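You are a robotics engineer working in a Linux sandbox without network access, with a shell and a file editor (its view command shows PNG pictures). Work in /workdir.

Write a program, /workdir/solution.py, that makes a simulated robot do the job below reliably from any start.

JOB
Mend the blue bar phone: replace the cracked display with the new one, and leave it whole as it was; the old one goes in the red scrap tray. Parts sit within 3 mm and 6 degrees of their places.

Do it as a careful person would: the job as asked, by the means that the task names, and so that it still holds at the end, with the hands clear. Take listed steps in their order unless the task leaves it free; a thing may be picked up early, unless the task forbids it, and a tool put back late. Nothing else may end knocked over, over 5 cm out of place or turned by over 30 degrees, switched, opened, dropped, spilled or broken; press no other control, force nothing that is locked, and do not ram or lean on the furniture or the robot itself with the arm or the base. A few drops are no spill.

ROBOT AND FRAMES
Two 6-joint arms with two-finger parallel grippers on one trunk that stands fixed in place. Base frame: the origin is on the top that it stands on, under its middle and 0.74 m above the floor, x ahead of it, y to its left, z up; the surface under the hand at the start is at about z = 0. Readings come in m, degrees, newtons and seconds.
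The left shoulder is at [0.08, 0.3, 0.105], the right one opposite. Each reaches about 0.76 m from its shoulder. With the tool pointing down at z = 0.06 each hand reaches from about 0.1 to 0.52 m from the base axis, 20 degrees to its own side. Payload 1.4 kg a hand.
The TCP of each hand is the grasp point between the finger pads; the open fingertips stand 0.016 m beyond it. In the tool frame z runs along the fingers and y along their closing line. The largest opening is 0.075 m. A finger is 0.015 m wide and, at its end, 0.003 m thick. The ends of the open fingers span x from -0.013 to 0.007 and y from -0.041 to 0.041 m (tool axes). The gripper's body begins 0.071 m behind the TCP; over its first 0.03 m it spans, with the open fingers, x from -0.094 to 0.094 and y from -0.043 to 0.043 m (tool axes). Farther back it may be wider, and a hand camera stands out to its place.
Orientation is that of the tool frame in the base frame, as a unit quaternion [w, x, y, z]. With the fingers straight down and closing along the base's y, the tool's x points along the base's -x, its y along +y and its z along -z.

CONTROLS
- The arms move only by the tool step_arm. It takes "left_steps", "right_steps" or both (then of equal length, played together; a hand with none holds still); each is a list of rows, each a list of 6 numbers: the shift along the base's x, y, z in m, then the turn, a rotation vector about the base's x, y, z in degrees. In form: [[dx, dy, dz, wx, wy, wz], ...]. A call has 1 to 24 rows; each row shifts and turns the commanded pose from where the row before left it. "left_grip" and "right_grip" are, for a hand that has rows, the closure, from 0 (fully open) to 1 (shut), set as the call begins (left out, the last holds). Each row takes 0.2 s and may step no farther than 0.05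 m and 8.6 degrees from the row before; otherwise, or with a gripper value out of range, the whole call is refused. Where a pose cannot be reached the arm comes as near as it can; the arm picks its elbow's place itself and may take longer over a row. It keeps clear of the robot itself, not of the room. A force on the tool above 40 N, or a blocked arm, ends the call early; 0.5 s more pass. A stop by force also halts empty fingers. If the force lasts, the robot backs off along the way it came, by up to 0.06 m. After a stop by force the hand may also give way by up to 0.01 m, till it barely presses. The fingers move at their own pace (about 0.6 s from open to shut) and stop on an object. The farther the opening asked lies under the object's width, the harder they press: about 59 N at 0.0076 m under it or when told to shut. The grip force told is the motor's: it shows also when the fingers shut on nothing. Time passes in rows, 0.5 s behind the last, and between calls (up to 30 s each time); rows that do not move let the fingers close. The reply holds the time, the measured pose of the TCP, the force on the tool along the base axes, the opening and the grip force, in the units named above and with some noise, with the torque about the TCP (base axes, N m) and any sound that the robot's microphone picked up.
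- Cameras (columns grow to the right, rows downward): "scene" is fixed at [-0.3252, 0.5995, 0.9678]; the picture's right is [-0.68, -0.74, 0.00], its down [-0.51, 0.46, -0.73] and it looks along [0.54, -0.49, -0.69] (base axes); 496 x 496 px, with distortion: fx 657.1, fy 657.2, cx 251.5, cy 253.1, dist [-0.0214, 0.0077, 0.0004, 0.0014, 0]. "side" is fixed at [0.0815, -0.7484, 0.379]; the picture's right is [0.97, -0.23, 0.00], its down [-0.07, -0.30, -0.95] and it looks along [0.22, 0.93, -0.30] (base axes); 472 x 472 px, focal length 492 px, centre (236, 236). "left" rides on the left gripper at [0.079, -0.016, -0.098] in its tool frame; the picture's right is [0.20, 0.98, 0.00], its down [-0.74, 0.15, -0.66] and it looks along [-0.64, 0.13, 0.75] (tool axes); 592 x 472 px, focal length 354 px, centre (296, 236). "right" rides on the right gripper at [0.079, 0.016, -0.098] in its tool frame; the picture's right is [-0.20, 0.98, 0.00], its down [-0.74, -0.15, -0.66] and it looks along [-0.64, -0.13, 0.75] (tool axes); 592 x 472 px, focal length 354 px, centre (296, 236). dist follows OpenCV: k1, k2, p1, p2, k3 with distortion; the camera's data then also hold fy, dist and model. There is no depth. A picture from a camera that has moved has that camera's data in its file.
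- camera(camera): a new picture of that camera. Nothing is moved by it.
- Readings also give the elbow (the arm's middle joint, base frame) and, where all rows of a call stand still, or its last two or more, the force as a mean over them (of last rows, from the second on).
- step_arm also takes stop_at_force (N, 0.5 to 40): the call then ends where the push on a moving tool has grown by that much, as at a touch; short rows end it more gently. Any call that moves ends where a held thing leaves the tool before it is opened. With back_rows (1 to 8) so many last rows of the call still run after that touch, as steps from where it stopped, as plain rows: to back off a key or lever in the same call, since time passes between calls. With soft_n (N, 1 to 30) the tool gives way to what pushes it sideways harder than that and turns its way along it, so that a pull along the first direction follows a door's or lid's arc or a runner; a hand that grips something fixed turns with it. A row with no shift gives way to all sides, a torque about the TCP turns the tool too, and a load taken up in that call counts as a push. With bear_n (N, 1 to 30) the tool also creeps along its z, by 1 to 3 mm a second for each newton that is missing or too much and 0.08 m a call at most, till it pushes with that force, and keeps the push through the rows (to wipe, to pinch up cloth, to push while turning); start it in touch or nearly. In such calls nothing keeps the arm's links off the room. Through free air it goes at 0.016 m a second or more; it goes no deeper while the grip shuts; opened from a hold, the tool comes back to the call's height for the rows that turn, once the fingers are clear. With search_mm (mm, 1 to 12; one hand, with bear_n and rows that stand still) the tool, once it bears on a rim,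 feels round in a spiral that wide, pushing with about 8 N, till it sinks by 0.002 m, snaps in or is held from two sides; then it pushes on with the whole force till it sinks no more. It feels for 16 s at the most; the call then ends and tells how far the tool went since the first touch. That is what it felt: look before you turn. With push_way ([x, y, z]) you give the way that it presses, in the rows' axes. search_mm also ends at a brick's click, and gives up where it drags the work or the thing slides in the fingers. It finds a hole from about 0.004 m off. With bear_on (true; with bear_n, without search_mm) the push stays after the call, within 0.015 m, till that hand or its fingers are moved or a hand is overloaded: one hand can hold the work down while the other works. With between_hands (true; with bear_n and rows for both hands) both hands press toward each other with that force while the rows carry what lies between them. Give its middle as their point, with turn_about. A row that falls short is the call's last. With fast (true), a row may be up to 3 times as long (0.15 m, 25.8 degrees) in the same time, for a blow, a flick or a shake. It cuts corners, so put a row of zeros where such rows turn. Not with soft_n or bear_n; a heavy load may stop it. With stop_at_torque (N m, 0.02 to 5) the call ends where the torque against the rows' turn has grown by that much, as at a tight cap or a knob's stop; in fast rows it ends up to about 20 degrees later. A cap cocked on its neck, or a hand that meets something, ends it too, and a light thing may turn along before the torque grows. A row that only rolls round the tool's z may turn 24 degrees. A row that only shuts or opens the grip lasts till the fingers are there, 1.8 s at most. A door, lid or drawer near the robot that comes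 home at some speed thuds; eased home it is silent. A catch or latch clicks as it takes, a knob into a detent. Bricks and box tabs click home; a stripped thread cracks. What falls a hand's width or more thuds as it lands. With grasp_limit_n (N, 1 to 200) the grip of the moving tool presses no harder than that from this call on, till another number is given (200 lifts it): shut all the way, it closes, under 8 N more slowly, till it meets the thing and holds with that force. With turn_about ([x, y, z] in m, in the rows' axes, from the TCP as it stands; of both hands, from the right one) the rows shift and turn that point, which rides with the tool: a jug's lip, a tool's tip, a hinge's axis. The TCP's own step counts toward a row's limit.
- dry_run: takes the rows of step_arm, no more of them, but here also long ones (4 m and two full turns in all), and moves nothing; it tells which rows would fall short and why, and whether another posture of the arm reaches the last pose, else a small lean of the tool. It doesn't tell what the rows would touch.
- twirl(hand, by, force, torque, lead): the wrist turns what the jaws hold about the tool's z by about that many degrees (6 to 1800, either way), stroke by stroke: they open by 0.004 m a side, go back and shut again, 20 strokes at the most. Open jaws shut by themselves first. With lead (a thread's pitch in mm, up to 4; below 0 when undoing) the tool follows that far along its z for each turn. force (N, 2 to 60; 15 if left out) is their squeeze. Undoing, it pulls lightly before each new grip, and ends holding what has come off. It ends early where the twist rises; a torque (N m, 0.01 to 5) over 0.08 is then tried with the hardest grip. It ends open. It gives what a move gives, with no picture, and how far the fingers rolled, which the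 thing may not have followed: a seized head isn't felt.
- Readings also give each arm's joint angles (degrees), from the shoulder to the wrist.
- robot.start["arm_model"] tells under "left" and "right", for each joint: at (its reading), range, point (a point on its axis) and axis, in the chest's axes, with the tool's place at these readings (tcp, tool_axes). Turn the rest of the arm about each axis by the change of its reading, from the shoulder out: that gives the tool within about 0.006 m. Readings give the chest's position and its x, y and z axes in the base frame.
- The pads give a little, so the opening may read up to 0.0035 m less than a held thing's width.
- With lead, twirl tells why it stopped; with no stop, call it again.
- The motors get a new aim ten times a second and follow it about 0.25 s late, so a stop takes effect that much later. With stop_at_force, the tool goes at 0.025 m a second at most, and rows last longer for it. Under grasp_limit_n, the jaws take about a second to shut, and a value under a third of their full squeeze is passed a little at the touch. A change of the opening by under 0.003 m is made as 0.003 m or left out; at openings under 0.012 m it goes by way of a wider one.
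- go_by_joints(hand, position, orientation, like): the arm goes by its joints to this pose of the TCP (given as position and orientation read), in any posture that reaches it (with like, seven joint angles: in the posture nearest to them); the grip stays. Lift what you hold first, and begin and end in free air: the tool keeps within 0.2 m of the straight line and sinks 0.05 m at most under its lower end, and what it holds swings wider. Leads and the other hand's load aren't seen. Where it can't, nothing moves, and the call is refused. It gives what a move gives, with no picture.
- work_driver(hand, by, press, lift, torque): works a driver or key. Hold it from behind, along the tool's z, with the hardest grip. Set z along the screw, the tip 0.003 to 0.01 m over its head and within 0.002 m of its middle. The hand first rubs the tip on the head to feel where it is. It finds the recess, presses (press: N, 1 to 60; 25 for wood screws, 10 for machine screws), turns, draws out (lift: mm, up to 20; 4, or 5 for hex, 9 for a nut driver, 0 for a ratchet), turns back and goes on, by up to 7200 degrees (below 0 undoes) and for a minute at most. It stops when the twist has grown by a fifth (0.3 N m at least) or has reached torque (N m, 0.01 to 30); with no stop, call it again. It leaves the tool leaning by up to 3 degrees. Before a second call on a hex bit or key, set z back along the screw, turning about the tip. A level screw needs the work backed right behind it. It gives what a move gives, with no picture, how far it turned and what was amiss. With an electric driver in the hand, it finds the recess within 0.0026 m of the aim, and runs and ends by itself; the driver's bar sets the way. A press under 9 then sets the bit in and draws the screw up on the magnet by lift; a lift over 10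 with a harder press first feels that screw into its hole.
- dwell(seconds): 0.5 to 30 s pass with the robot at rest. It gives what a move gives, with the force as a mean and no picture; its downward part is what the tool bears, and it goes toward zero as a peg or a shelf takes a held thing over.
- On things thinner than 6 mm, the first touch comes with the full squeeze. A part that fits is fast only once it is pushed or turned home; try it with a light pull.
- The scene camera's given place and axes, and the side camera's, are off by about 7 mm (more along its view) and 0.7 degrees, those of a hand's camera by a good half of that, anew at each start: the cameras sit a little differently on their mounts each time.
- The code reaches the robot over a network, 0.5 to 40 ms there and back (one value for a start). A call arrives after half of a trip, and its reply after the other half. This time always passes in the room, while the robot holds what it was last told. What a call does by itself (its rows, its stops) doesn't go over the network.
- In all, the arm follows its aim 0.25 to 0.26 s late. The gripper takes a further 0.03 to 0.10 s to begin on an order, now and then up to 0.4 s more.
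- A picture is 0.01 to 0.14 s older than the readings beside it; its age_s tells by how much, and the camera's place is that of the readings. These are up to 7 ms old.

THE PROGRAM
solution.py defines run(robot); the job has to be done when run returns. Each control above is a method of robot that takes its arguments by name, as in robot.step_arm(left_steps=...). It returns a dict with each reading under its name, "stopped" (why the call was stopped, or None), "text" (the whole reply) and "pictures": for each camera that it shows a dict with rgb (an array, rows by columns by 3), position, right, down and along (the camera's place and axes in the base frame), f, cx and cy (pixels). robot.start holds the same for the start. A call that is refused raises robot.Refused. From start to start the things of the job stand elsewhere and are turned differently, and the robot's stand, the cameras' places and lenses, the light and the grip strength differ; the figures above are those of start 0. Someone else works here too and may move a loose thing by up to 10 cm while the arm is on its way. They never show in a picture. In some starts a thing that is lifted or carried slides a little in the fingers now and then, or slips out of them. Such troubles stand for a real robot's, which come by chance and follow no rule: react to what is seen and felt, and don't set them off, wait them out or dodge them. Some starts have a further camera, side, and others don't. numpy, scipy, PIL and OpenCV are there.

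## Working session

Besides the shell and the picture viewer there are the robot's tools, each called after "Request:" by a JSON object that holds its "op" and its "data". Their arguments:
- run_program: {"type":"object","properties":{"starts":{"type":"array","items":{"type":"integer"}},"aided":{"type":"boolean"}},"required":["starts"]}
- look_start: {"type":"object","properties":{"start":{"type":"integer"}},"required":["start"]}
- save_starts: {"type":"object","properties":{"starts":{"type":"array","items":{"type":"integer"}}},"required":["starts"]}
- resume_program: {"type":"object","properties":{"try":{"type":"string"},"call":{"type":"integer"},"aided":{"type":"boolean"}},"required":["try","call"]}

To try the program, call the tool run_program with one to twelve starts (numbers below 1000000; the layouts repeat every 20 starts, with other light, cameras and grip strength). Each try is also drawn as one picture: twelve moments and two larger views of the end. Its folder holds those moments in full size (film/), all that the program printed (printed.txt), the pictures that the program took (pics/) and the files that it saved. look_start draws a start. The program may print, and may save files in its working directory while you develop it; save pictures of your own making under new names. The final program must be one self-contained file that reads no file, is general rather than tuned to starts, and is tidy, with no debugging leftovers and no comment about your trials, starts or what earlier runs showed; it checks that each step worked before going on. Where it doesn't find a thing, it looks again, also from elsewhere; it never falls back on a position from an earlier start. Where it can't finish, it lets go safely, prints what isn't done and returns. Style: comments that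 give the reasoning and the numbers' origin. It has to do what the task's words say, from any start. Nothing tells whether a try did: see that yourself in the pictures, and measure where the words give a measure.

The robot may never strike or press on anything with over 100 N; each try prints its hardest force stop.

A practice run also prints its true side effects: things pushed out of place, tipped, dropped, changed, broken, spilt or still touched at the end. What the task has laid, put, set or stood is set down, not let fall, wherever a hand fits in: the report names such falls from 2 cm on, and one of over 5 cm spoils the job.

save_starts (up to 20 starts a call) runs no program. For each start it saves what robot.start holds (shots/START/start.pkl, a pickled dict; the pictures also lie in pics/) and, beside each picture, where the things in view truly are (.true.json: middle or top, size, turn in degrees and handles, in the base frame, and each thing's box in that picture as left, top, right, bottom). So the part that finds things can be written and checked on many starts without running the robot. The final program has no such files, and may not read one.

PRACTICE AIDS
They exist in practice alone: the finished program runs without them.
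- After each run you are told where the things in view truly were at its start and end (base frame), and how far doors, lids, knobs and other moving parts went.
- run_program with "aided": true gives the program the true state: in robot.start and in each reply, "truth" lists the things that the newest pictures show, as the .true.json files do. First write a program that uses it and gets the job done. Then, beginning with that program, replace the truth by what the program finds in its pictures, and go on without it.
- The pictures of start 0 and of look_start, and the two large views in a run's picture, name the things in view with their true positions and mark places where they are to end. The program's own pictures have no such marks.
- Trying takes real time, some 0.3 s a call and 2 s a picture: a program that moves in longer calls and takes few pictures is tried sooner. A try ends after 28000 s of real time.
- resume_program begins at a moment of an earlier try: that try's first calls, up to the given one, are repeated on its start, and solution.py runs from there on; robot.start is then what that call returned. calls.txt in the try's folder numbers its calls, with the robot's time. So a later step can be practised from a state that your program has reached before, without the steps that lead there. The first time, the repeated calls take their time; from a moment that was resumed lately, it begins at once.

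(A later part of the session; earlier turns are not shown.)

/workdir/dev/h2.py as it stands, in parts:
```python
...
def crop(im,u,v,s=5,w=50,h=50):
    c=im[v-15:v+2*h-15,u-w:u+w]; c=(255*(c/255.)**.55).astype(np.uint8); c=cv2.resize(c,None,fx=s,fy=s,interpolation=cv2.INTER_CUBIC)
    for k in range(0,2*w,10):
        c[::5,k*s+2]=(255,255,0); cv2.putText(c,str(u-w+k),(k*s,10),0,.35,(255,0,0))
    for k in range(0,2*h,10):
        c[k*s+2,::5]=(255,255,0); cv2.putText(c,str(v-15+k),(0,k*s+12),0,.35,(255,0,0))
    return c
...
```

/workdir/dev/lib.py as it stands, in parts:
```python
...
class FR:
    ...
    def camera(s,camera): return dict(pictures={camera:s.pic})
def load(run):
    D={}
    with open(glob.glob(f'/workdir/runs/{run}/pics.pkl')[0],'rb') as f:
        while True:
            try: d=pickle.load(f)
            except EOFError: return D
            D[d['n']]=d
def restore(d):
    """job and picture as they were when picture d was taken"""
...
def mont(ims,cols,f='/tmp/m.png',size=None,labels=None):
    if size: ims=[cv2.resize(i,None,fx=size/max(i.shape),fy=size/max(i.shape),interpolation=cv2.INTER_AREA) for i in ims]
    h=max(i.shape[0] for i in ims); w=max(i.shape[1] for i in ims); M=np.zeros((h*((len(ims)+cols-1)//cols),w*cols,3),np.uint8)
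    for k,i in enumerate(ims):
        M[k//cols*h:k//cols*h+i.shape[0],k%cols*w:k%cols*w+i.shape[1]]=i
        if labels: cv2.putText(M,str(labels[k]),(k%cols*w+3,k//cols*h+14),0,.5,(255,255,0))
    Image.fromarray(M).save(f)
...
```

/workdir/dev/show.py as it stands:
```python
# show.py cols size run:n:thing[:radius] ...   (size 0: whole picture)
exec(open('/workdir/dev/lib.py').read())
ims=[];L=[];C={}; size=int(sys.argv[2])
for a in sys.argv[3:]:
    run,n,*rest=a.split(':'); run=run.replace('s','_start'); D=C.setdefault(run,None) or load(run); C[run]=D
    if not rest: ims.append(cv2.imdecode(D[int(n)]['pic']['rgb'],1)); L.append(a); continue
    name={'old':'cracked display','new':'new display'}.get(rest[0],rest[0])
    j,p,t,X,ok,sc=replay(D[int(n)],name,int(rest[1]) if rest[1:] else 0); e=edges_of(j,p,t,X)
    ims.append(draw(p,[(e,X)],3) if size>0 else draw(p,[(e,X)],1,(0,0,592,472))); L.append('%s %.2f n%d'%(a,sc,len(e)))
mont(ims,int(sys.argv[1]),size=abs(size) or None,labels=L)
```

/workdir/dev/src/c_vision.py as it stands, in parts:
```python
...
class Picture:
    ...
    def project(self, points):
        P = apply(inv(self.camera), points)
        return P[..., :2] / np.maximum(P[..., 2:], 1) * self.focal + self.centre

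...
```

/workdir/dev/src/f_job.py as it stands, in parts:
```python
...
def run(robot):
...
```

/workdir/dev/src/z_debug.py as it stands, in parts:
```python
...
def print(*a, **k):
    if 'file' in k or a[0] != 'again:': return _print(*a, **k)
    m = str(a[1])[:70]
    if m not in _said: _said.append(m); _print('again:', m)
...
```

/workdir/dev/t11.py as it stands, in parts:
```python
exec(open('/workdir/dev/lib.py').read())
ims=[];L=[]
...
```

Request:
{"op": "run_program", "data": {"starts": [26,27,28,29,21,33], "aided": true}}

```text
start 26: the program ran to its end; ended at 575 s after 347 calls; force stops 0; side effects: none; picture: runs/020_start26/film.png
truly, at the start (base frame, m): new display middle [0.253, -0.119, 0.003], turned -154.0 degrees; call key strip middle [0.2, -0.03, 0.026], turned -90.0 degrees; number keypad middle [0.17, -0.03, 0.026], turned -90.0 degrees; rear housing middle [0.206, -0.03, 0.014], turned -90.0 degrees; steel inner frame middle [0.206, -0.03, 0.02], turned -90.0 degrees; blue front cover middle [0.206, -0.03, 0.023], turned -90.0 degrees; cracked display middle [0.23, -0.03, 0.019], turned -90.0 degrees; scrap tray top [0.248, 0.131, 0.004], turned 148.0 degrees; red pressure plate middle [0.301, -0.47, 0.017], turned 0.0 degrees; screen press leaflet middle [0.469, -0.445, 0.133], turned -90.0 degrees; gold phone body middle [0.146, -0.43, 0.004], turned -90.0 degrees; red scrap tray middle [0.248, 0.131, 0.01], turned 148.0 degrees; new white screen middle [0.146, -0.52, 0.015], turned -90.0 degrees; bar phone leaflet middle [0.454, 0.007, 0.133], turned -89.0 degrees; screen rest middle [0.146, -0.52, 0.007], turned -90.0 degrees
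truly, at the end (base frame, m): new display middle [0.23, -0.03, 0.019], turned -90.0 degrees; earpiece middle [0.258, -0.03, 0.025], turned -90.0 degrees; call key strip middle [0.2, -0.03, 0.026], turned -90.0 degrees; number keypad middle [0.17, -0.03, 0.026], turned -90.0 degrees; rear housing middle [0.206, -0.03, 0.014], turned -90.0 degrees; steel inner frame middle [0.206, -0.03, 0.02], turned -90.0 degrees; blue front cover middle [0.206, -0.03, 0.023], turned -90.0 degrees; cracked display middle [0.251, 0.129, 0.007], turned -31.0 degrees; scrap tray top [0.248, 0.131, 0.004], turned 148.0 degrees; gold phone body middle [0.146, -0.43, 0.004], turned -90.0 degrees; new white screen middle [0.146, -0.52, 0.015], turned -90.0 degrees; red pressure plate middle [0.301, -0.47, 0.017], turned 0.0 degrees; screen rest middle [0.146, -0.52, 0.007], turned -90.0 degrees; screen press leaflet middle [0.469, -0.445, 0.133], turned -90.0 degrees; red scrap tray middle [0.248, 0.131, 0.01], turned 148.0 degrees
again: the fingers missed the cracked display
done
calls 347 pics 69 clock 575 cpu 91 real 1016

start 27: the program ran to its end; ended at 259 s after 100 calls; force stops 0; side effects: none; picture: runs/020_start27/film.png
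truly, at the start (base frame, m): new display middle [0.257, 0.337, 0.003], turned -13.0 degrees; call key strip middle [0.25, 0.12, 0.026], turned -90.0 degrees; number keypad middle [0.22, 0.12, 0.026], turned -90.0 degrees; rear housing middle [0.256, 0.12, 0.014], turned -90.0 degrees; steel inner frame middle [0.256, 0.12, 0.02], turned -90.0 degrees; blue front cover middle [0.256, 0.12, 0.023], turned -90.0 degrees; cracked display middle [0.28, 0.12, 0.019], turned -90.0 degrees; scrap tray top [0.077, 0.494, 0.004], turned -85.0 degrees; bar phone leaflet middle [0.495, 0.365, 0.133], turned -88.0 degrees; screen press leaflet middle [0.519, -0.295, 0.133], turned -90.0 degrees; red pressure plate middle [0.351, -0.32, 0.017], turned 0.0 degrees; gold phone body middle [0.196, -0.28, 0.004], turned -90.0 degrees; new white screen middle [0.196, -0.37, 0.015], turned -90.0 degrees; screen rest middle [0.196, -0.37, 0.007], turned -90.0 degrees; red scrap tray middle [0.077, 0.494, 0.01], turned -85.0 degrees
truly, at the end (base frame, m): new display middle [0.257, 0.337, 0.003], turned -13.0 degrees; call key strip middle [0.25, 0.12, 0.026], turned -90.0 degrees; number keypad middle [0.22, 0.12, 0.026], turned -90.0 degrees; rear housing middle [0.256, 0.12, 0.014], turned -90.0 degrees; steel inner frame middle [0.256, 0.12, 0.02], turned -90.0 degrees; blue front cover middle [0.256, 0.12, 0.023], turned -90.0 degrees; cracked display middle [0.28, 0.12, 0.019], turned -90.0 degrees; scrap tray top [0.077, 0.494, 0.004], turned -85.0 degrees; new white screen middle [0.196, -0.37, 0.015], turned -90.0 degrees; screen rest middle [0.196, -0.37, 0.007], turned -90.0 degrees; gold phone body middle [0.196, -0.28, 0.004], turned -90.0 degrees; red scrap tray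 middle [0.077, 0.494, 0.01], turned -85.0 degrees; red pressure plate middle [0.351, -0.32, 0.017], turned 0.0 degrees; bar phone leaflet middle [0.495, 0.365, 0.133], turned -88.0 degrees; screen press leaflet middle [0.519, -0.295, 0.133], turned -90.0 degrees
not done: could not find the tray
calls 100 pics 38 clock 259 cpu 59 real 456

start 28: the program ran to its end; ended at 895 s after 458 calls; force stops 1, the hardest at 40 N; side effects: bar frame on the floor; bar earpiece on the floor; bar menu on the floor; bar keys on the floor; picture: runs/020_start28/film.png
truly, at the start (base frame, m): new display middle [0.119, -0.04, 0.003], turned 45.0 degrees; call key strip middle [0.35, -0.13, 0.026], turned -90.0 degrees; number keypad middle [0.32, -0.13, 0.026], turned -90.0 degrees; rear housing middle [0.356, -0.13, 0.014], turned -90.0 degrees; steel inner frame middle [0.356, -0.13, 0.02], turned -90.0 degrees; blue front cover middle [0.356, -0.13, 0.023], turned -90.0 degrees; cracked display middle [0.38, -0.13, 0.019], turned -90.0 degrees; scrap tray top [0.294, 0.152, 0.004], turned 103.0 degrees; red scrap tray middle [0.294, 0.152, 0.01], turned 103.0 degrees; gold phone body middle [0.296, -0.53, 0.004], turned -90.0 degrees; red pressure plate middle [0.451, -0.57, 0.017], turned 0.0 degrees; bar phone leaflet middle [0.565, -0.038, 0.133], turned -98.0 degrees; screen press leaflet middle [0.619, -0.545, 0.133], turned -90.0 degrees; new white screen middle [0.296, -0.62, 0.015], turned -90.0 degrees; screen rest middle [0.296, -0.62, 0.007], turned -90.0 degrees
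truly, at the end (base frame, m): new display middle [0.38, -0.13, 0.019], turned -90.0 degrees; call key strip middle [0.363, 1.062, -0.737], turned -155.0 degrees; number keypad middle [0.317, 0.809, -0.737], turned 72.0 degrees; rear housing middle [0.356, -0.13, 0.014], turned -90.0 degrees; blue front cover middle [0.28, -0.237, 0.006], turned -90.0 degrees; cracked display middle [0.299, 0.155, 0.007], turned -46.0 degrees; scrap tray top [0.299, 0.156, 0.004], turned 104.0 degrees; gold phone body middle [0.296, -0.53, 0.004], turned -90.0 degrees; new white screen middle [0.296, -0.62, 0.015], turned -90.0 degrees; screen rest middle [0.296, -0.62, 0.007], turned -90.0 degrees; red scrap tray middle [0.299, 0.156, 0.01], turned 104.0 degrees; red pressure plate middle [0.451, -0.57, 0.017], turned 0.0 degrees; screen press leaflet middle [0.619, -0.545, 0.133], turned -90.0 degrees
again: the right arm: stopped in row 6 (right hand): the held thing left the 
again: the right arm: stopped in row 10 (right hand): the held thing left the
again: the left arm: stopped in row 1 (left hand): the force on the tool pass
again: the frame is not where it was
not done: could not find the frame
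calls 458 pics 121 clock 895 cpu 165 real 1483

start 29: the program ran to its end; ended at 766 s after 392 calls; force stops 0; side effects: bar frame is still touched; picture: runs/020_start29/film.png
truly, at the start (base frame, m): new display middle [0.339, -0.029, 0.003], turned 176.0 degrees; call key strip middle [0.25, -0.13, 0.026], turned -90.0 degrees; number keypad middle [0.22, -0.13, 0.026], turned -90.0 degrees; rear housing middle [0.256, -0.13, 0.014], turned -90.0 degrees; steel inner frame middle [0.256, -0.13, 0.02], turned -90.0 degrees; blue front cover middle [0.256, -0.13, 0.023], turned -90.0 degrees; cracked display middle [0.28, -0.13, 0.019], turned -90.0 degrees; scrap tray top [0.244, 0.258, 0.004], turned -72.0 degrees; red scrap tray middle [0.244, 0.258, 0.01], turned -72.0 degrees; screen press leaflet middle [0.519, -0.545, 0.133], turned -90.0 degrees; red pressure plate middle [0.351, -0.57, 0.017], turned 0.0 degrees; bar phone leaflet middle [0.52, 0.015, 0.133], turned -90.0 degrees; gold phone body middle [0.196, -0.53, 0.004], turned -90.0 degrees; new white screen middle [0.196, -0.62, 0.015], turned -90.0 degrees; screen rest middle [0.196, -0.62, 0.007], turned -90.0 degrees
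truly, at the end (base frame, m): new display middle [0.28, -0.13, 0.019], turned -90.0 degrees; earpiece middle [0.244, -0.423, 0.136], turned -139.0 degrees; call key strip middle [0.191, -0.394, 0.133], turned -124.0 degrees; number keypad middle [0.163, -0.383, 0.132], turned -125.0 degrees; rear housing middle [0.256, -0.13, 0.014], turned -90.0 degrees; steel inner frame middle [0.194, -0.401, 0.127], turned -124.0 degrees; blue front cover middle [0.233, -0.237, 0.006], turned -90.0 degrees; cracked display middle [0.246, 0.259, 0.007], turned -12.0 degrees; scrap tray top [0.244, 0.258, 0.004], turned -72.0 degrees; red scrap tray middle [0.244, 0.258, 0.01], turned -72.0 degrees; gold phone body middle [0.196, -0.53, 0.004], turned -90.0 degrees; new white screen middle [0.196, -0.62, 0.015], turned -90.0 degrees; screen rest middle [0.196, -0.62, 0.007], turned -90.0 degrees; red pressure plate middle [0.351, -0.57, 0.017], turned 0.0 degrees; screen press leaflet middle [0.519, -0.545, 0.133], turned -90.0 degrees
again: the new display is not where it was
again: the right arm: stopped in row 15 (right hand): the held thing left the
again: the frame is not where it was
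not done: too many steps went wrong
calls 392 pics 103 clock 766 cpu 143 real 1490

start 21: the program ran to its end; ended at 603 s after 406 calls; force stops 0; side effects: none; picture: runs/020_start21/film.png
truly, at the start (base frame, m): new display middle [0.304, 0.087, 0.003], turned 87.0 degrees; call key strip middle [0.35, -0.08, 0.026], turned -90.0 degrees; number keypad middle [0.32, -0.08, 0.026], turned -90.0 degrees; rear housing middle [0.356, -0.08, 0.014], turned -90.0 degrees; steel inner frame middle [0.356, -0.08, 0.02], turned -90.0 degrees; blue front cover middle [0.356, -0.08, 0.023], turned -90.0 degrees; cracked display middle [0.38, -0.08, 0.019], turned -90.0 degrees; scrap tray top [0.235, 0.214, 0.004], turned -122.0 degrees; red scrap tray middle [0.235, 0.214, 0.01], turned -122.0 degrees; gold phone body middle [0.296, -0.48, 0.004], turned -90.0 degrees; red pressure plate middle [0.451, -0.52, 0.017], turned 0.0 degrees; screen press leaflet middle [0.619, -0.495, 0.133], turned -90.0 degrees; new white screen middle [0.296, -0.57, 0.015], turned -90.0 degrees; screen rest middle [0.296, -0.57, 0.007], turned -90.0 degrees; bar phone leaflet middle [0.619, -0.019, 0.133], turned -91.0 degrees
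truly, at the end (base frame, m): new display middle [0.38, -0.08, 0.019], turned -90.0 degrees; earpiece middle [0.408, -0.081, 0.025], turned -90.0 degrees; call key strip middle [0.35, -0.08, 0.026], turned -90.0 degrees; number keypad middle [0.32, -0.08, 0.026], turned -90.0 degrees; rear housing middle [0.356, -0.08, 0.014], turned -90.0 degrees; steel inner frame middle [0.356, -0.08, 0.02], turned -90.0 degrees; blue front cover middle [0.356, -0.08, 0.023], turned -90.0 degrees; cracked display middle [0.238, 0.212, 0.007], turned -32.0 degrees; scrap tray top [0.235, 0.214, 0.004], turned -122.0 degrees; gold phone body middle [0.296, -0.48, 0.004], turned -90.0 degrees; new white screen middle [0.296, -0.57, 0.015], turned -90.0 degrees; screen rest middle [0.296, -0.57, 0.007], turned -90.0 degrees; red scrap tray middle [0.235, 0.214, 0.01], turned -122.0 degrees; red pressure plate middle [0.451, -0.52, 0.017], turned 0.0 degrees; screen press leaflet middle [0.619, -0.495, 0.133], turned -90.0 degrees
again: the fingers missed the cracked display
done
calls 406 pics 81 clock 603 cpu 98 real 1053

start 33: the program ran to its end; ended at 258 s after 137 calls; force stops 0; side effects: none; picture: runs/020_start33/film.png
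truly, at the start (base frame, m): new display middle [0.303, -0.039, 0.003], turned -69.0 degrees; call key strip middle [0.3, -0.13, 0.026], turned -90.0 degrees; number keypad middle [0.27, -0.13, 0.026], turned -90.0 degrees; rear housing middle [0.306, -0.13, 0.014], turned -90.0 degrees; steel inner frame middle [0.306, -0.13, 0.02], turned -90.0 degrees; blue front cover middle [0.306, -0.13, 0.023], turned -90.0 degrees; cracked display middle [0.33, -0.13, 0.019], turned -90.0 degrees; scrap tray top [0.163, 0.239, 0.004], turned -87.0 degrees; bar phone leaflet middle [0.526, -0.099, 0.133], turned -94.0 degrees; red scrap tray middle [0.163, 0.239, 0.01], turned -87.0 degrees; red pressure plate middle [0.401, -0.57, 0.017], turned 0.0 degrees; screen press leaflet middle [0.569, -0.545, 0.133], turned -90.0 degrees; gold phone body middle [0.246, -0.53, 0.004], turned -90.0 degrees; new white screen middle [0.246, -0.62, 0.015], turned -90.0 degrees
truly, at the end (base frame, m): new display middle [0.303, -0.039, 0.003], turned -69.0 degrees; call key strip middle [0.23, 0.0, 0.01], turned -60.0 degrees; number keypad middle [0.204, -0.015, 0.01], turned -60.0 degrees; rear housing middle [0.306, -0.13, 0.014], turned -90.0 degrees; steel inner frame middle [0.235, 0.003, 0.004], turned -60.0 degrees; blue front cover middle [0.268, -0.233, 0.006], turned -90.0 degrees; cracked display middle [0.33, -0.13, 0.019], turned -90.0 degrees; scrap tray top [0.163, 0.239, 0.004], turned -87.0 degrees; gold phone body middle [0.246, -0.53, 0.004], turned -90.0 degrees; red scrap tray middle [0.163, 0.239, 0.01], turned -87.0 degrees; new white screen middle [0.246, -0.62, 0.015], turned -90.0 degrees; screen rest middle [0.246, -0.62, 0.007], turned -90.0 degrees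; red pressure plate middle [0.401, -0.57, 0.017], turned 0.0 degrees; screen press leaflet middle [0.569, -0.545, 0.133], turned -90.0 degrees; bar phone leaflet middle [0.526, -0.099, 0.133], turned -94.0 degrees
again: the fingers missed the cracked display
not done: the hands cannot bring the cracked display to the tray
calls 137 pics 39 clock 258 cpu 57 real 461
```

```bash
cd /workdir/runs; grep -v "settle\|see phone ok" 020_start28/log.txt | cut -c1-200 | sed -n 14,140p | grep -v "misfit\|touch_down" | head -120
```

```text
  40    90 park  right
  44   113    #17 see new dis ok 0.97/0.09/2 (113 -50 0.0 y136 t0.0) derr [0.4 1.9 -5.0 2.7 -0.3 -0.4] true(119 -40 0 y135 t0)
  44   113 identify   tray
  44   113 inspect  tray 45.0 2.0
  47   127    #18 see tray ok 1.00/0.00/1 (298 146 0.0 y-76 t0.0) derr [-1.9 -1.5 8.2 -1.1 1.7 0.2] true(294 152 0 y-167 t0)
  47   127    plan right grasp(-0 0 20.5 y0 t0.0) -> table (283 -247 0.0 y-3 t0.0)
  47   127 pick  right cover (-0 0 20.5 y0 t0.0)
  47   127 park  left
  52   146    grip [70.1] -> 69.9 at (332 -153 90.9 y-3 t0.1)
  69   163    grip [0.0 45.0] -> 55.5 at (360 -141 36.6 y-3 t0.3)
  70   164    !! None ['heard: pop']
  71   164    #23 see cover ok 0.89/0.47/25 in hand [-0.5 -0.1 -20.2 -0.4 0.3 0.1]
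  71   164    plan right grasp(0 -0 20.2 y-0 t0.5) -> table (283 -247 0.0 y-3 t0.0)
  71   164 lay  right cover table (283 -247 0.0 y-3 t0.0)
  73   170    #24 see cover ok 0.89/0.29/19 in hand [-0.6 -0.0 -21.4 0.2 0.3 0.1]
  82   180    grip [64.5] -> 64.4 at (283 -247 21.7 y-3 t0.4)
  85   182    #25 see cover ok 0.98/0.00/1 (283 -249 0.0 y-3 t0.0) derr [0.6 0.1 1.3 -0.3 -0.4 0.2] true(280 -237 0 y0 t0)
  85   182    plan right grasp(-10 0 18.3 y0 t0.0) -> table (325 -40 0.0 y-3 t0.0)
  85   182 pick  right frame (-10 0 18.3 y0 t0.0)
  87   188    grip [65.3] -> 64.4 at (324 -155 90.4 y-3 t0.3)
 105   207    grip [0.0 45.0] -> 50.2 at (351 -140 35.5 y-3 t0.1)
 106   209    !! None ['heard: pop']
 107   209    #30 see frame ok 0.93/0.55/25 in hand [8.7 -0.1 -19.1 0.1 0.1 -0.1]
 107   209    plan right grasp(-9 0 19.1 y0 t0.1) -> table (325 -40 0.0 y-3 t0.0)
 107   209 lay  right frame table (325 -40 0.0 y-3 t0.0)
 109   214    #31 see frame ok 0.96/0.00/1 in hand [8.7 -0.2 -19.2 -0.0 0.1 -0.1]
 118   223    grip [59.2] -> 59.3 at (318 -39 19.5 y-3 t0.8)
 121   225    #32 see frame ok 0.97/0.33/2 (327 -44 0.0 y-3 t0.0) derr [-0.4 -0.8 -1.1 -0.6 0.3 0.1] true(321 -28 0 y0 t0)
 121   225    plan right grasp(3 0 19.5 y0 t10.0) -> tray (302 132 4.0 y-46 t0.0)
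 121   225 pick  right cracked display (3 0 19.5 y0 t10.0)
 123   233    grip [53.6] -> 53.2 at (370 -157 89.4 y-3 t9.9)
 137   249    grip [0.0 22.0] -> 39.1 at (387 -141 36.3 y-3 t9.9)
 139   250    #36 see cracked ok 0.97/0.00/1 in hand [-0.1 -0.1 -19.9 -0.1 -9.8 0.1]
 139   250    plan right grasp(4 0 19.6 y-0 t9.8) -> table (154 14 0.0 y90 t0.0)
 139   250 lay  right cracked display table (154 14 0.0 y90 t0.0)
 140   260    !! stopped in row 6 (right hand): the held thing left the tool; the commanded pose is now the measured one []
 140   260 MISHAP the right arm: stopped in row 6 (right hand): the held thing left the tool; the commanded pose is now the measured one
 140   260 inspect  cracked display 140.0 3.0
 143   268    grip [75.0] -> 75.0 at (215 -220 134.3 y40 t0.2)
 144   268    #37 see cracked ok 0.83/0.55/89 (334 -138 18.6 y2 t2.0) derr [-0.0 -0.0 -0.0 -0.0 0.0 -0.0] true(333 -127 16 y4 t0)
 144   268    plan right grasp(-0 0 18.9 y0 t0.0) -> table (259 29 0.0 y60 t0.0)
 144   268 pick  right cracked display (-0 0 18.9 y0 t0.0)
 146   287    grip [53.6] -> 54.0 at (310 -155 92.1 y2 t2.1)
 147   287    #38 see cracked ok 0.97/0.56/2 (333 -130 16.9 y1 t1.3) derr [-0.3 -0.1 0.6 -0.0 0.0 0.0] true(333 -127 16 y4 t0)
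 149   289    #39 see cracked ok 0.97/0.55/2 (332 -127 16.5 y1 t0.7) derr [0.0 0.2 0.2 0.1 -0.0 0.0] true(333 -127 16 y4 t0)
 152   291    #40 see cracked ok 0.95/0.65/25 (333 -127 15.7 y1 t0.2) derr [-0.1 0.0 0.0 0.0 0.0 0.0] true(333 -127 16 y4 t0)
 157   295    #41 see cracked ok 0.96/0.38/15 (333 -127 15.9 y1 t0.6) derr [-0.0 -0.0 0.0 0.0 0.0 0.0] true(333 -127 16 y4 t0)
 158   298    grip [0.0 22.0] -> 39.1 at (333 -127 35.7 y1 t0.4)
 160   299    #42 see cracked ok 0.88/0.50/25 in hand [-0.4 -0.1 -19.8 0.3 0.2 0.7]
 160   299    plan right grasp(0 0 19.8 y-1 t0.3) -> table (259 29 0.0 y60 t0.0)
 160   299 lay  right cracked display table (259 29 0.0 y60 t0.0)
 163   312    #43 see cracked ok 0.98/0.00/1 in hand [-0.7 -0.1 -19.5 0.3 0.5 0.7]
 170   319    grip [48.1] -> 48.1 at (260 31 22.8 y59 t0.6)
 173   322    #44 see cracked ok 0.98/0.35/2 (260 28 0.0 y60 t0.0) derr [-0.8 -0.3 -4.6 -0.4 0.9 -0.1] true(259 33 0 y63 t0)
 173   322    plan left grasp(0 0 18.9 y-90 t0.0) -> tray (298 146 4.0 y44 t0.0)
 173   322 pick  left cracked display (0 0 18.9 y-90 t0.0)
 173   322 park  right
 178   343    grip [57.9] -> 58.0 at (241 52 74.1 y-30 t0.3)
 179   343    #45 see cracked ok 0.98/0.39/2 (256 25 0.0 y65 t0.0) derr [0.4 1.7 -5.9 1.2 0.2 0.1] true(259 33 0 y63 t0)
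 181   344    #46 see cracked ok 0.98/0.48/2 (253 23 0.0 y64 t0.0) derr [-0.3 0.5 -0.4 0.2 0.3 0.0] true(259 33 0 y63 t0)
 191   352    #47 see cracked ok 0.98/0.00/1 (254 24 0.0 y65 t0.0) derr [0.1 -0.2 -0.0 -0.0 -0.2 -0.1] true(259 33 0 y63 t0)
 192   354    grip [0.0 22.0] -> 42.9 at (253 25 18.8 y-26 t0.3)
 194   356    #48 see cracked ok 0.97/0.00/1 in hand [1.2 -0.2 -18.5 -0.2 0.1 90.0]
 194   356    plan left grasp(0 1 18.5 y-90 t0.2) -> tray (298 146 4.0 y44 t0.0)
 194   356 lay  left cracked display tray (298 146 4.0 y44 t0.0)
 196   360    #49 see cracked ok 0.97/0.00/1 in hand [1.2 -0.2 -18.4 -0.3 0.0 89.9]
 196   360    #49 see tray ok 0.69/0.62/29 (294 149 0.0 y-76 t0.0) derr [1.1 0.3 4.0 0.3 -0.7 -0.0] true(294 152 0 y-167 t0)
 204   369    grip [51.9] -> 52.1 at (294 149 24.9 y-46 t0.6)
 207   372    #50 see tray ok 0.95/0.47/2 (300 150 0.0 y-75 t0.0) derr [0.4 -1.1 -0.6 -0.9 -0.4 0.0] true(299 156 0 y-166 t0)
 207   372    #50 see cracked ok 0.99/0.39/2 (296 149 4.0 y45 t0.0) derr [-1.7 -0.4 -1.3 -0.4 1.5 0.1] true(299 155 4 y44 t0)
 207   372    plan right grasp(-3 0 19.5 y0 t10.0) -> phone (384 -142 16.3 y-3 t0.0)
 207   372 pick  right new display (-3 0 19.5 y0 t10.0)
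 207   372 park  left
 213   394    grip [53.6] -> 54.1 at (117 -89 76.7 y136 t10.1)
 214   394    #51 see new dis ok 0.98/0.13/2 (126 -47 0.0 y131 t0.0) derr [0.2 -0.2 2.0 -0.2 0.1 -0.1] true(119 -40 0 y135 t0)
 216   396    #52 see new dis ok 0.97/0.00/1 (124 -45 0.0 y131 t0.0) derr [0.9 -0.6 0.3 -0.2 -0.4 -0.0] true(119 -40 0 y135 t0)
 225   402    #53 see new dis ok 0.98/0.00/1 (123 -46 0.0 y131 t0.0) derr [-0.3 -0.1 0.1 -0.1 0.4 -0.0] true(119 -40 0 y135 t0)
 226   405    grip [0.0 22.0] -> 39.0 at (125 -48 19.1 y131 t10.0)
 228   407    #54 see new dis ok 0.92/0.55/25 in hand [0.4 -0.1 -19.9 -0.4 9.9 0.1]
 228   407    plan right grasp(-4 -0 19.5 y-0 t9.9) -> phone (384 -142 16.3 y-3 t0.0)
 228   407 insert  right new display
 231   415    #55 see new dis ok 0.95/0.69/25 in hand [0.6 -0.2 -20.6 -2.1 9.9 0.6]
 233   417    #56 see new dis ok 0.97/0.00/1 in hand [0.6 -0.2 -20.4 -2.1 9.9 0.7]
 248   427    #57 see new dis ok 0.90/0.88/25 in hand [0.9 -0.2 -20.9 -2.2 9.7 0.6]
 250   430    grip [48.0] -> 48.1 at (380 -142 36.8 y-3 t10.4)
 253   433    #58 see new dis ok 0.92/0.92/25 (385 -142 15.8 y-3 t0.6) derr [0.0 -0.0 0.0 -0.0 -0.0 -0.0] true(380 -130 16 y0 t0)
 253   433    plan right grasp(-10 0 18.3 y0 t0.0) -> phone (360 -141 16.3 y-3 t0.0)
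 253   433 pick  right frame (-10 0 18.3 y0 t0.0)
 255   439    grip [65.3] -> 65.0 at (295 -65 76.0 y-3 t0.2)
 256   439    #59 see frame ok 0.97/0.00/1 (326 -43 0.0 y-3 t0.0) derr [-0.0 -1.1 -1.5 -0.5 0.1 -0.1] true(321 -28 0 y0 t0)
 258   441    #60 see frame ok 0.96/0.38/2 (324 -39 0.0 y-3 t0.0) derr [-0.3 0.3 -0.2 0.3 0.2 -0.0] true(321 -28 0 y0 t0)
 268   448    #61 see frame ok 0.96/0.00/1 (325 -40 0.0 y-3 t0.0) derr [-0.1 0.2 -0.1 0.0 -0.0 0.0] true(321 -28 0 y0 t0)
 269   450    grip [0.0 45.0] -> 50.3 at (314 -39 18.0 y-3 t0.2)
 271   451    #62 see frame ok 0.81/0.63/25 in hand [10.5 -0.6 -17.6 0.1 0.2 0.3]
 271   451    plan right grasp(-11 1 17.6 y-0 t0.2) -> phone (360 -141 16.3 y-3 t0.0)
 271   451 insert  right frame
 272   455    !! stopped in row 10 (right hand): the held thing left the tool; the commanded pose is now the measured one []
 272   455 MISHAP the right arm: stopped in row 10 (right hand): the held thing left the tool; the commanded pose is now the measured one
 272   455 inspect  frame 140.0 3.0
 274   462    grip [75.0] -> 74.7 at (232 -205 135.2 y40 t0.1)
 275   462    #63 see frame NO 0.65/0.63/57 (324 -128 0.0 y0 t0.4) derr [0.0 0.0 0.0 0.0 0.0 0.0] true(321 -92 0 y3 t22)
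 278   470    #64 see frame ok 0.93/0.63/57 (328 -102 10.0 y-1 t22.1) derr [-0.0 0.0 -0.0 0.0 0.0 0.0] true(321 -92 0 y3 t22)
 278   470    plan left grasp(-7 0 18.9 y0 t10.0) -> table (292 26 0.0 y0 t0.0)
 278   470 pick  left frame (-7 0 18.9 y0 t10.0)
 278   470 park  right
 284   495    grip [65.3] -> 65.0 at (313 -51 78.9 y-2 t22.9)
 285   495    #65 see frame ok 0.95/0.37/2 (319 -102 13.4 y4 t26.4) derr [-0.2 -0.5 -1.8 0.3 0.2 -0.2] true(321 -92 0 y3 t22)
 287   497    #66 see frame ok 0.83/0.56/25 (316 -104 16.2 y4 t24.5) derr [-0.3 0.5 1.0 -0.1 -0.1 0.1] true(321 -92 0 y3 t22)
 297   505    #67 see frame ok 0.80/0.54/25 (314 -105 16.8 y4 t24.0) derr [-0.4 0.4 1.8 -0.1 -0.1 0.0] true(321 -92 0 y3 t22)
 306   511    #68 see frame ok 0.80/0.70/25 (313 -106 16.3 y4 t24.3) derr [0.0 0.2 0.6 0.0 -0.1 0.0] true(321 -92 0 y3 t22)
 315   518    #69 see frame ok 0.81/0.69/25 (312 -107 15.4 y4 t23.3) derr [0.2 0.2 0.8 -0.1 -0.2 0.1] true(321 -92 0 y3 t22)
 316   519    !! stopped in row 1 (left hand): the force on the tool passed its limit at 40 N (the readings are from after the stop); the commanded pose is now the measured one []
 316   519 MISHAP the left arm: stopped in row 1 (left hand): the force on the tool passed its limit at 40 N (the readings are from after the stop); the commanded pose is now the measured one
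 316   519    plan right grasp(-10 0 18.3 y0 t0.0) -> phone (360 -141 16.3 y-3 t0.0)
 316   519 pick  right frame (-10 0 18.3 y0 t0.0)
 316   519 park  left
 322   544    grip [65.3] -> 65.7 at (273 -98 81.7 y4 t23.1)
 323   544    #70 see frame NO 0.55/0.53/57 (312 -107 15.4 y4 t23.3) derr [0.0 0.0 0.0 0.0 0.0 0.0] true(200 394 113 y34 t10)
```

View /workdir/runs/020_start28/film.png

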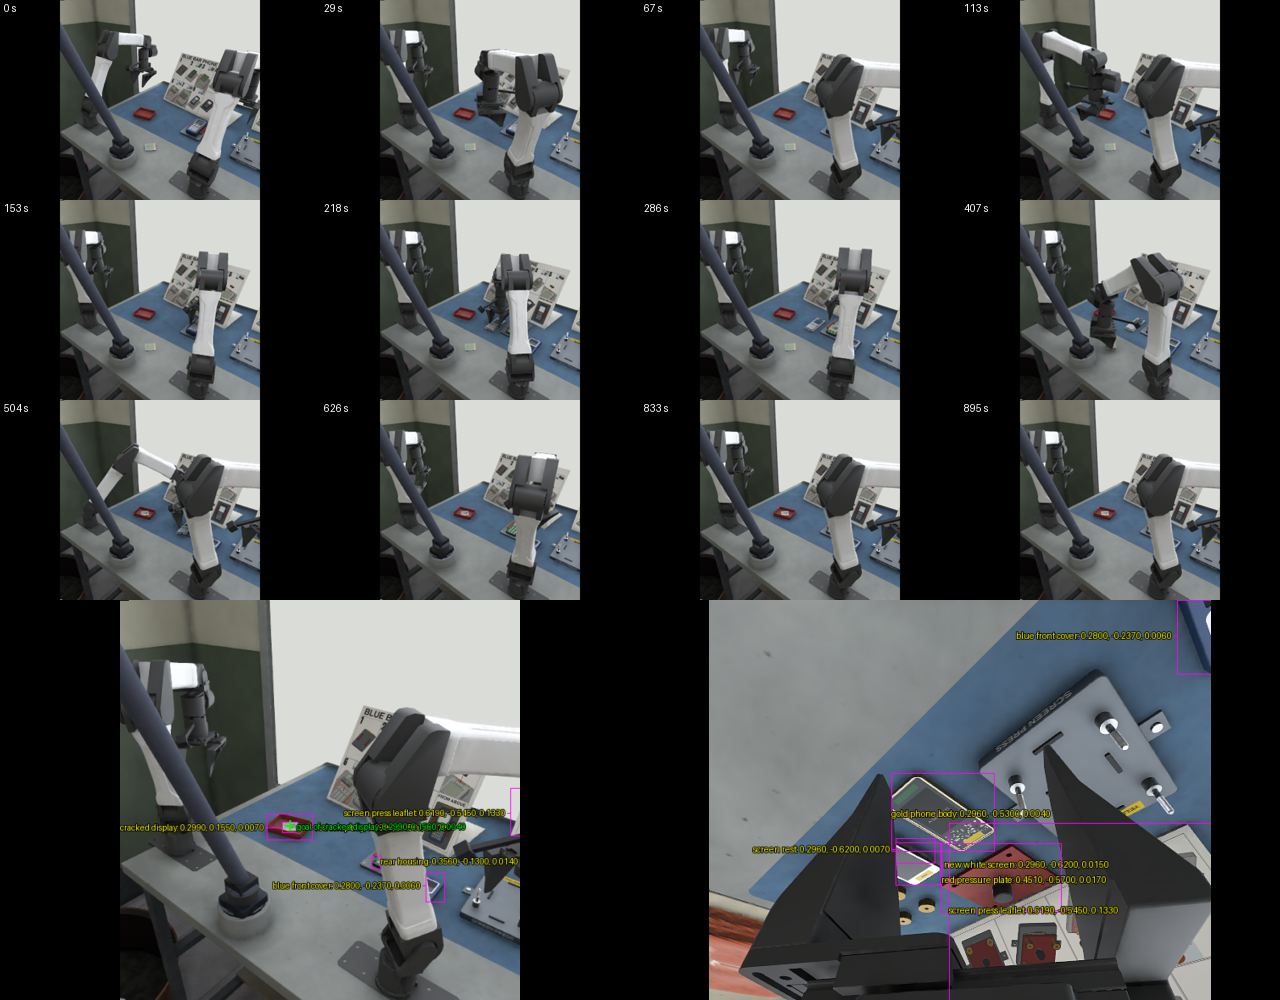

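```bash
cd /workdir/dev; grep -v "settle\|see phone ok\|misfit" ../runs/020_start29/log.txt | cut -c1-170 | awk '/insert  right new/{f=1} f' | head -62; python3 show.py 3 0 020s28:63 020s28:64 020s28:69 020s28:37 
```

```text
 212   421 insert  right new display
 215   429    #53 see new dis ok 0.93/0.84/25 in hand [0.8 0.2 -18.2 -0.7 -1.5 -90.8]
 217   431    #54 see new dis ok 0.94/0.74/25 in hand [0.8 0.2 -18.1 -0.5 -1.3 -90.8]
 224   436    touch_down lag 4.5 f [1.0 0.3 4.0] miss [0.4 0.4 2.6 0.3 -0.2 -0.0]
 225   436    #55 see new dis ok 0.98/0.00/1 in hand [0.8 0.3 -18.1 -0.5 -1.2 -90.8]
 237   446    touch_down lag 4.5 f [0.2 1.3 3.6] miss [-0.3 -0.7 0.7 0.1 -0.0 -0.0]
 238   446    #56 see new dis ok 0.90/0.90/25 in hand [-0.8 0.4 -16.0 -1.7 -0.3 -90.9]
 249   455    touch_down lag 5.0 f [0.7 0.6 4.1] miss [0.7 0.0 3.9 0.0 -0.1 -0.0]
 250   455    #57 see new dis ok 0.98/0.00/1 in hand [0.7 0.3 -18.1 -0.5 -1.3 -90.8]
 261   464    touch_down lag 4.9 f [-1.2 -0.6 2.9] miss [-0.1 0.1 0.9 -0.3 0.0 0.1]
 262   464    #58 see new dis ok 0.95/0.77/25 in hand [0.6 0.3 -18.0 -0.5 -1.3 -90.8]
 264   467    grip [52.0] -> 52.0 at (279 -137 35.9 y89 t2.0)
 267   469    #59 see new dis ok 1.00/0.00/1 (281 -136 17.1 y-2 t0.5) derr [-0.0 -0.0 0.0 0.0 -0.0 -0.0] true(280 -130 16 y0 t0)
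 267   469    plan right grasp(-10 0 18.3 y0 t0.0) -> phone (257 -136 16.3 y-2 t0.0)
 267   469 pick  right frame (-10 0 18.3 y0 t0.0)
 270   478    grip [65.3] -> 65.0 at (195 -52 73.7 y-2 t0.2)
 271   478    #60 see frame ok 0.98/0.00/2 (222 -26 0.0 y-2 t0.0) derr [0.8 -0.2 -2.5 -0.1 -0.4 -0.0] true(218 -20 0 y0 t0)
 273   480    #61 see frame ok 0.99/0.00/1 (221 -25 0.0 y-2 t0.0) derr [0.1 0.0 -0.3 0.1 0.0 -0.0] true(218 -20 0 y0 t0)
 277   483    #62 see frame ok 0.99/0.00/1 (221 -25 0.0 y-2 t0.0) derr [0.2 0.2 -0.4 0.1 -0.1 -0.0] true(218 -20 0 y0 t0)
 278   485    grip [0.0 45.0] -> 50.3 at (211 -24 17.7 y-2 t0.1)
 280   486    #63 see frame ok 0.90/0.64/25 in hand [10.0 0.3 -17.0 -0.5 0.5 -0.5]
 280   486    plan right grasp(-10 -1 16.9 y0 t0.7) -> phone (257 -136 16.3 y-2 t0.0)
 280   486 insert  right frame
 281   491    !! stopped in row 15 (right hand): the held thing left the tool; the commanded pose is now the measured one []
 281   491 MISHAP the right arm: stopped in row 15 (right hand): the held thing left the tool; the commanded pose is now the measured one
 281   491 inspect  frame 140.0 3.0
 283   497    grip [75.0] -> 75.0 at (196 -189 134.6 y40 t0.2)
 284   497    #64 see frame NO 0.61/0.60/45 (256 -137 0.0 y-2 t0.3) derr [0.0 0.0 0.0 0.0 0.0 0.0] true(249 -118 11 y1 t8)
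 287   505    #65 see frame ok 0.67/0.60/45 (254 -124 20.4 y0 t6.6) derr [0.0 0.0 -0.0 0.0 0.0 0.0] true(249 -118 11 y1 t8)
 287   505    plan right grasp(-10 0 18.3 y0 t0.0) -> phone (257 -136 16.3 y-2 t0.0)
 287   505 pick  right frame (-10 0 18.3 y0 t0.0)
 289   512    grip [65.3] -> 65.0 at (225 -137 94.1 y0 t6.4)
 290   512    #66 see frame ok 0.79/0.74/57 (251 -123 16.2 y-2 t10.4) derr [-0.5 1.2 -1.0 0.5 0.2 0.1] true(249 -118 11 y1 t8)
 292   515    #67 see frame ok 0.72/0.60/25 (251 -120 15.1 y-1 t8.5) derr [-0.2 -0.5 0.6 -0.3 -0.0 -0.1] true(249 -118 11 y1 t8)
 298   520    #68 see frame ok 0.75/0.63/25 (251 -121 15.2 y-1 t8.0) derr [0.0 -0.2 -0.6 0.0 0.1 -0.0] true(249 -118 11 y1 t8)
 303   524    #69 see frame ok 0.73/0.57/25 (251 -121 15.1 y-1 t8.1) derr [-0.0 -0.0 0.0 -0.0 -0.0 -0.0] true(249 -118 11 y1 t8)
 304   526    grip [0.0 45.0] -> 50.3 at (240 -116 31.3 y-1 t7.0)
 306   528    #70 see frame NO 0.55/0.54/25 in hand [10.7 -3.4 -17.5 -1.2 -0.2 0.2]
 306   528 MISHAP the frame is not where it was
 306   528    plan right grasp(-11 3 17.6 y-0 t1.2) -> phone (257 -136 16.3 y-2 t0.0)
 306   528 insert  right frame
 308   530    #71 see frame NO 0.61/0.53/25 in hand [10.7 -3.4 -17.5 -1.2 -0.2 0.2]
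 308   530 MISHAP the frame is not where it was
 308   530    plan right grasp(-11 3 17.6 y-0 t1.2) -> phone (257 -136 16.3 y-2 t0.0)
 308   530 insert  right frame
 310   532    #72 see frame NO 0.48/0.43/25 in hand [10.7 -3.4 -17.5 -1.2 -0.2 0.2]
 310   532 MISHAP the frame is not where it was
 310   532    plan right grasp(-11 3 17.6 y-0 t1.2) -> phone (257 -136 16.3 y-2 t0.0)
 310   532 insert  right frame
 312   535    #73 see frame NO 0.48/0.45/25 in hand [10.7 -3.4 -17.5 -1.2 -0.2 0.2]
 312   535 MISHAP the frame is not where it was
 312   535    plan right grasp(-11 3 17.6 y-0 t1.2) -> table (214 53 0.0 y0 t0.0)
 312   535 lay  right frame table (214 53 0.0 y0 t0.0)
 314   541    #74 see frame NO 0.61/0.50/25 in hand [10.7 -3.4 -17.5 -1.2 -0.2 0.2]
 314   541 MISHAP the frame is not where it was
 314   541    plan right grasp(-11 3 17.6 y-0 t1.2) -> table (190 5 0.0 y90 t0.0)
 314   541 lay  right frame table (190 5 0.0 y90 t0.0)
 317   551    #75 see frame NO 0.62/0.53/25 in hand [10.7 -3.4 -17.5 -1.2 -0.2 0.2]
 317   551 MISHAP the frame is not where it was
 317   551    plan right grasp(-11 3 17.6 y-0 t1.2) -> table (190 -31 0.0 y0 t0.0)
 317   551 lay  right frame table (190 -31 0.0 y0 t0.0)
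 319   556    #76 see frame NO 0.61/0.51/25 in hand [10.7 -3.4 -17.5 -1.2 -0.2 0.2]
```

```bash
cd /workdir/dev; cat > crop.py <<'EOF'
# crop.py cols size run:n:truthname(abbr) ... : raw crop round the true place of a thing
exec(open('/workdir/dev/lib.py').read())
ims=[];L=[];C={}; size=int(sys.argv[2])
for a in sys.argv[3:]:
    run,n,nm,*r=a.split(':'); run=run.replace('s','_start'); D=C.setdefault(run,None) or load(run); C[run]=D
    d=D[int(n)]; j,p,B=restore(d); t=next(v for k,v in d['truth'].items() if nm in k); c=np.array(t['centre'])*1e3
    uv=p.project(c); R=float(r[0]) if r else 85; R=R*p.focal[0]/norm(c-p.camera[:3,3])
    im=cv2.warpAffine(cv2.imdecode(d['pic']['rgb'],1),np.array([[size/2/R,0,size/2-uv[0]*size/2/R],[0,size/2/R,size/2-uv[1]*size/2/R]]),(size,size),flags=cv2.INTER_CUBIC)
    ims.append(im); L.append(a)
mont(ims,int(sys.argv[1]),labels=L)
EOF
python3 crop.py 4 400 020s28:63:inner 020s28:64:inner 020s28:65:inner 020s28:69:inner 020s29:64:inner 020s29:65:inner 020s29:66:inner 020s29:75:inner; python3 - <<'EOF'
exec(open('/workdir/dev/lib.py').read())
for r,n in(('020_start28',64),('020_start29',65),('020_start29',75)):
    T=load(r)[n]['truth']
    for k,t in T.items():
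        if any(w in k for w in('frame','ear','key','display')): print(r,n,k,t['centre'],t['yaw'],t['tilt'],t['foot_top_z'])
EOF
```

```text
020_start28 64 new display [0.38, -0.13, 0.019] -90.0 0 [0.016, 0.022]
020_start28 64 call key strip [0.314, -0.089, 0.02] -88.0 22 [0.009, 0.031]
020_start28 64 number keypad [0.285, -0.091, 0.019] -88.0 21 [0.008, 0.03]
020_start28 64 rear housing [0.356, -0.13, 0.014] -90.0 0 [0.008, 0.019]
020_start28 64 steel inner frame [0.321, -0.092, 0.015] -87.0 22 [0.0, 0.03]
020_start28 64 cracked display [0.299, 0.155, 0.007] -46.0 0 [0.004, 0.01]
020_start28 64 earpiece [0.372, -0.086, 0.021] -88.0 22 [0.015, 0.027]
020_start29 65 new display [0.28, -0.13, 0.019] -90.0 0 [0.016, 0.022]
020_start29 65 call key strip [0.243, -0.117, 0.027] -89.0 8 [0.021, 0.033]
020_start29 65 number keypad [0.213, -0.12, 0.026] -89.0 9 [0.018, 0.034]
020_start29 65 rear housing [0.256, -0.13, 0.014] -90.0 0 [0.008, 0.019]
020_start29 65 steel inner frame [0.249, -0.118, 0.022] -89.0 8 [0.011, 0.032]
020_start29 65 cracked display [0.246, 0.259, 0.007] -12.0 0 [0.004, 0.01]
020_start29 65 earpiece [0.3, -0.116, 0.03] -89.0 8 [0.026, 0.034]
020_start29 75 new display [0.28, -0.13, 0.019] -90.0 0 [0.016, 0.022]
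020_start29 75 call key strip [0.187, 0.006, 0.039] 1.0 3 [0.034, 0.043]
020_start29 75 number keypad [0.193, -0.024, 0.038] -1.0 1 [0.034, 0.042]
020_start29 75 rear housing [0.256, -0.13, 0.014] -90.0 0 [0.008, 0.019]
020_start29 75 steel inner frame [0.191, 0.012, 0.032] 1.0 1 [0.027, 0.038]
020_start29 75 cracked display [0.246, 0.259, 0.007] -12.0 0 [0.004, 0.01]
020_start29 75 earpiece [0.181, 0.066, 0.04] -14.0 1 [0.037, 0.042]
```

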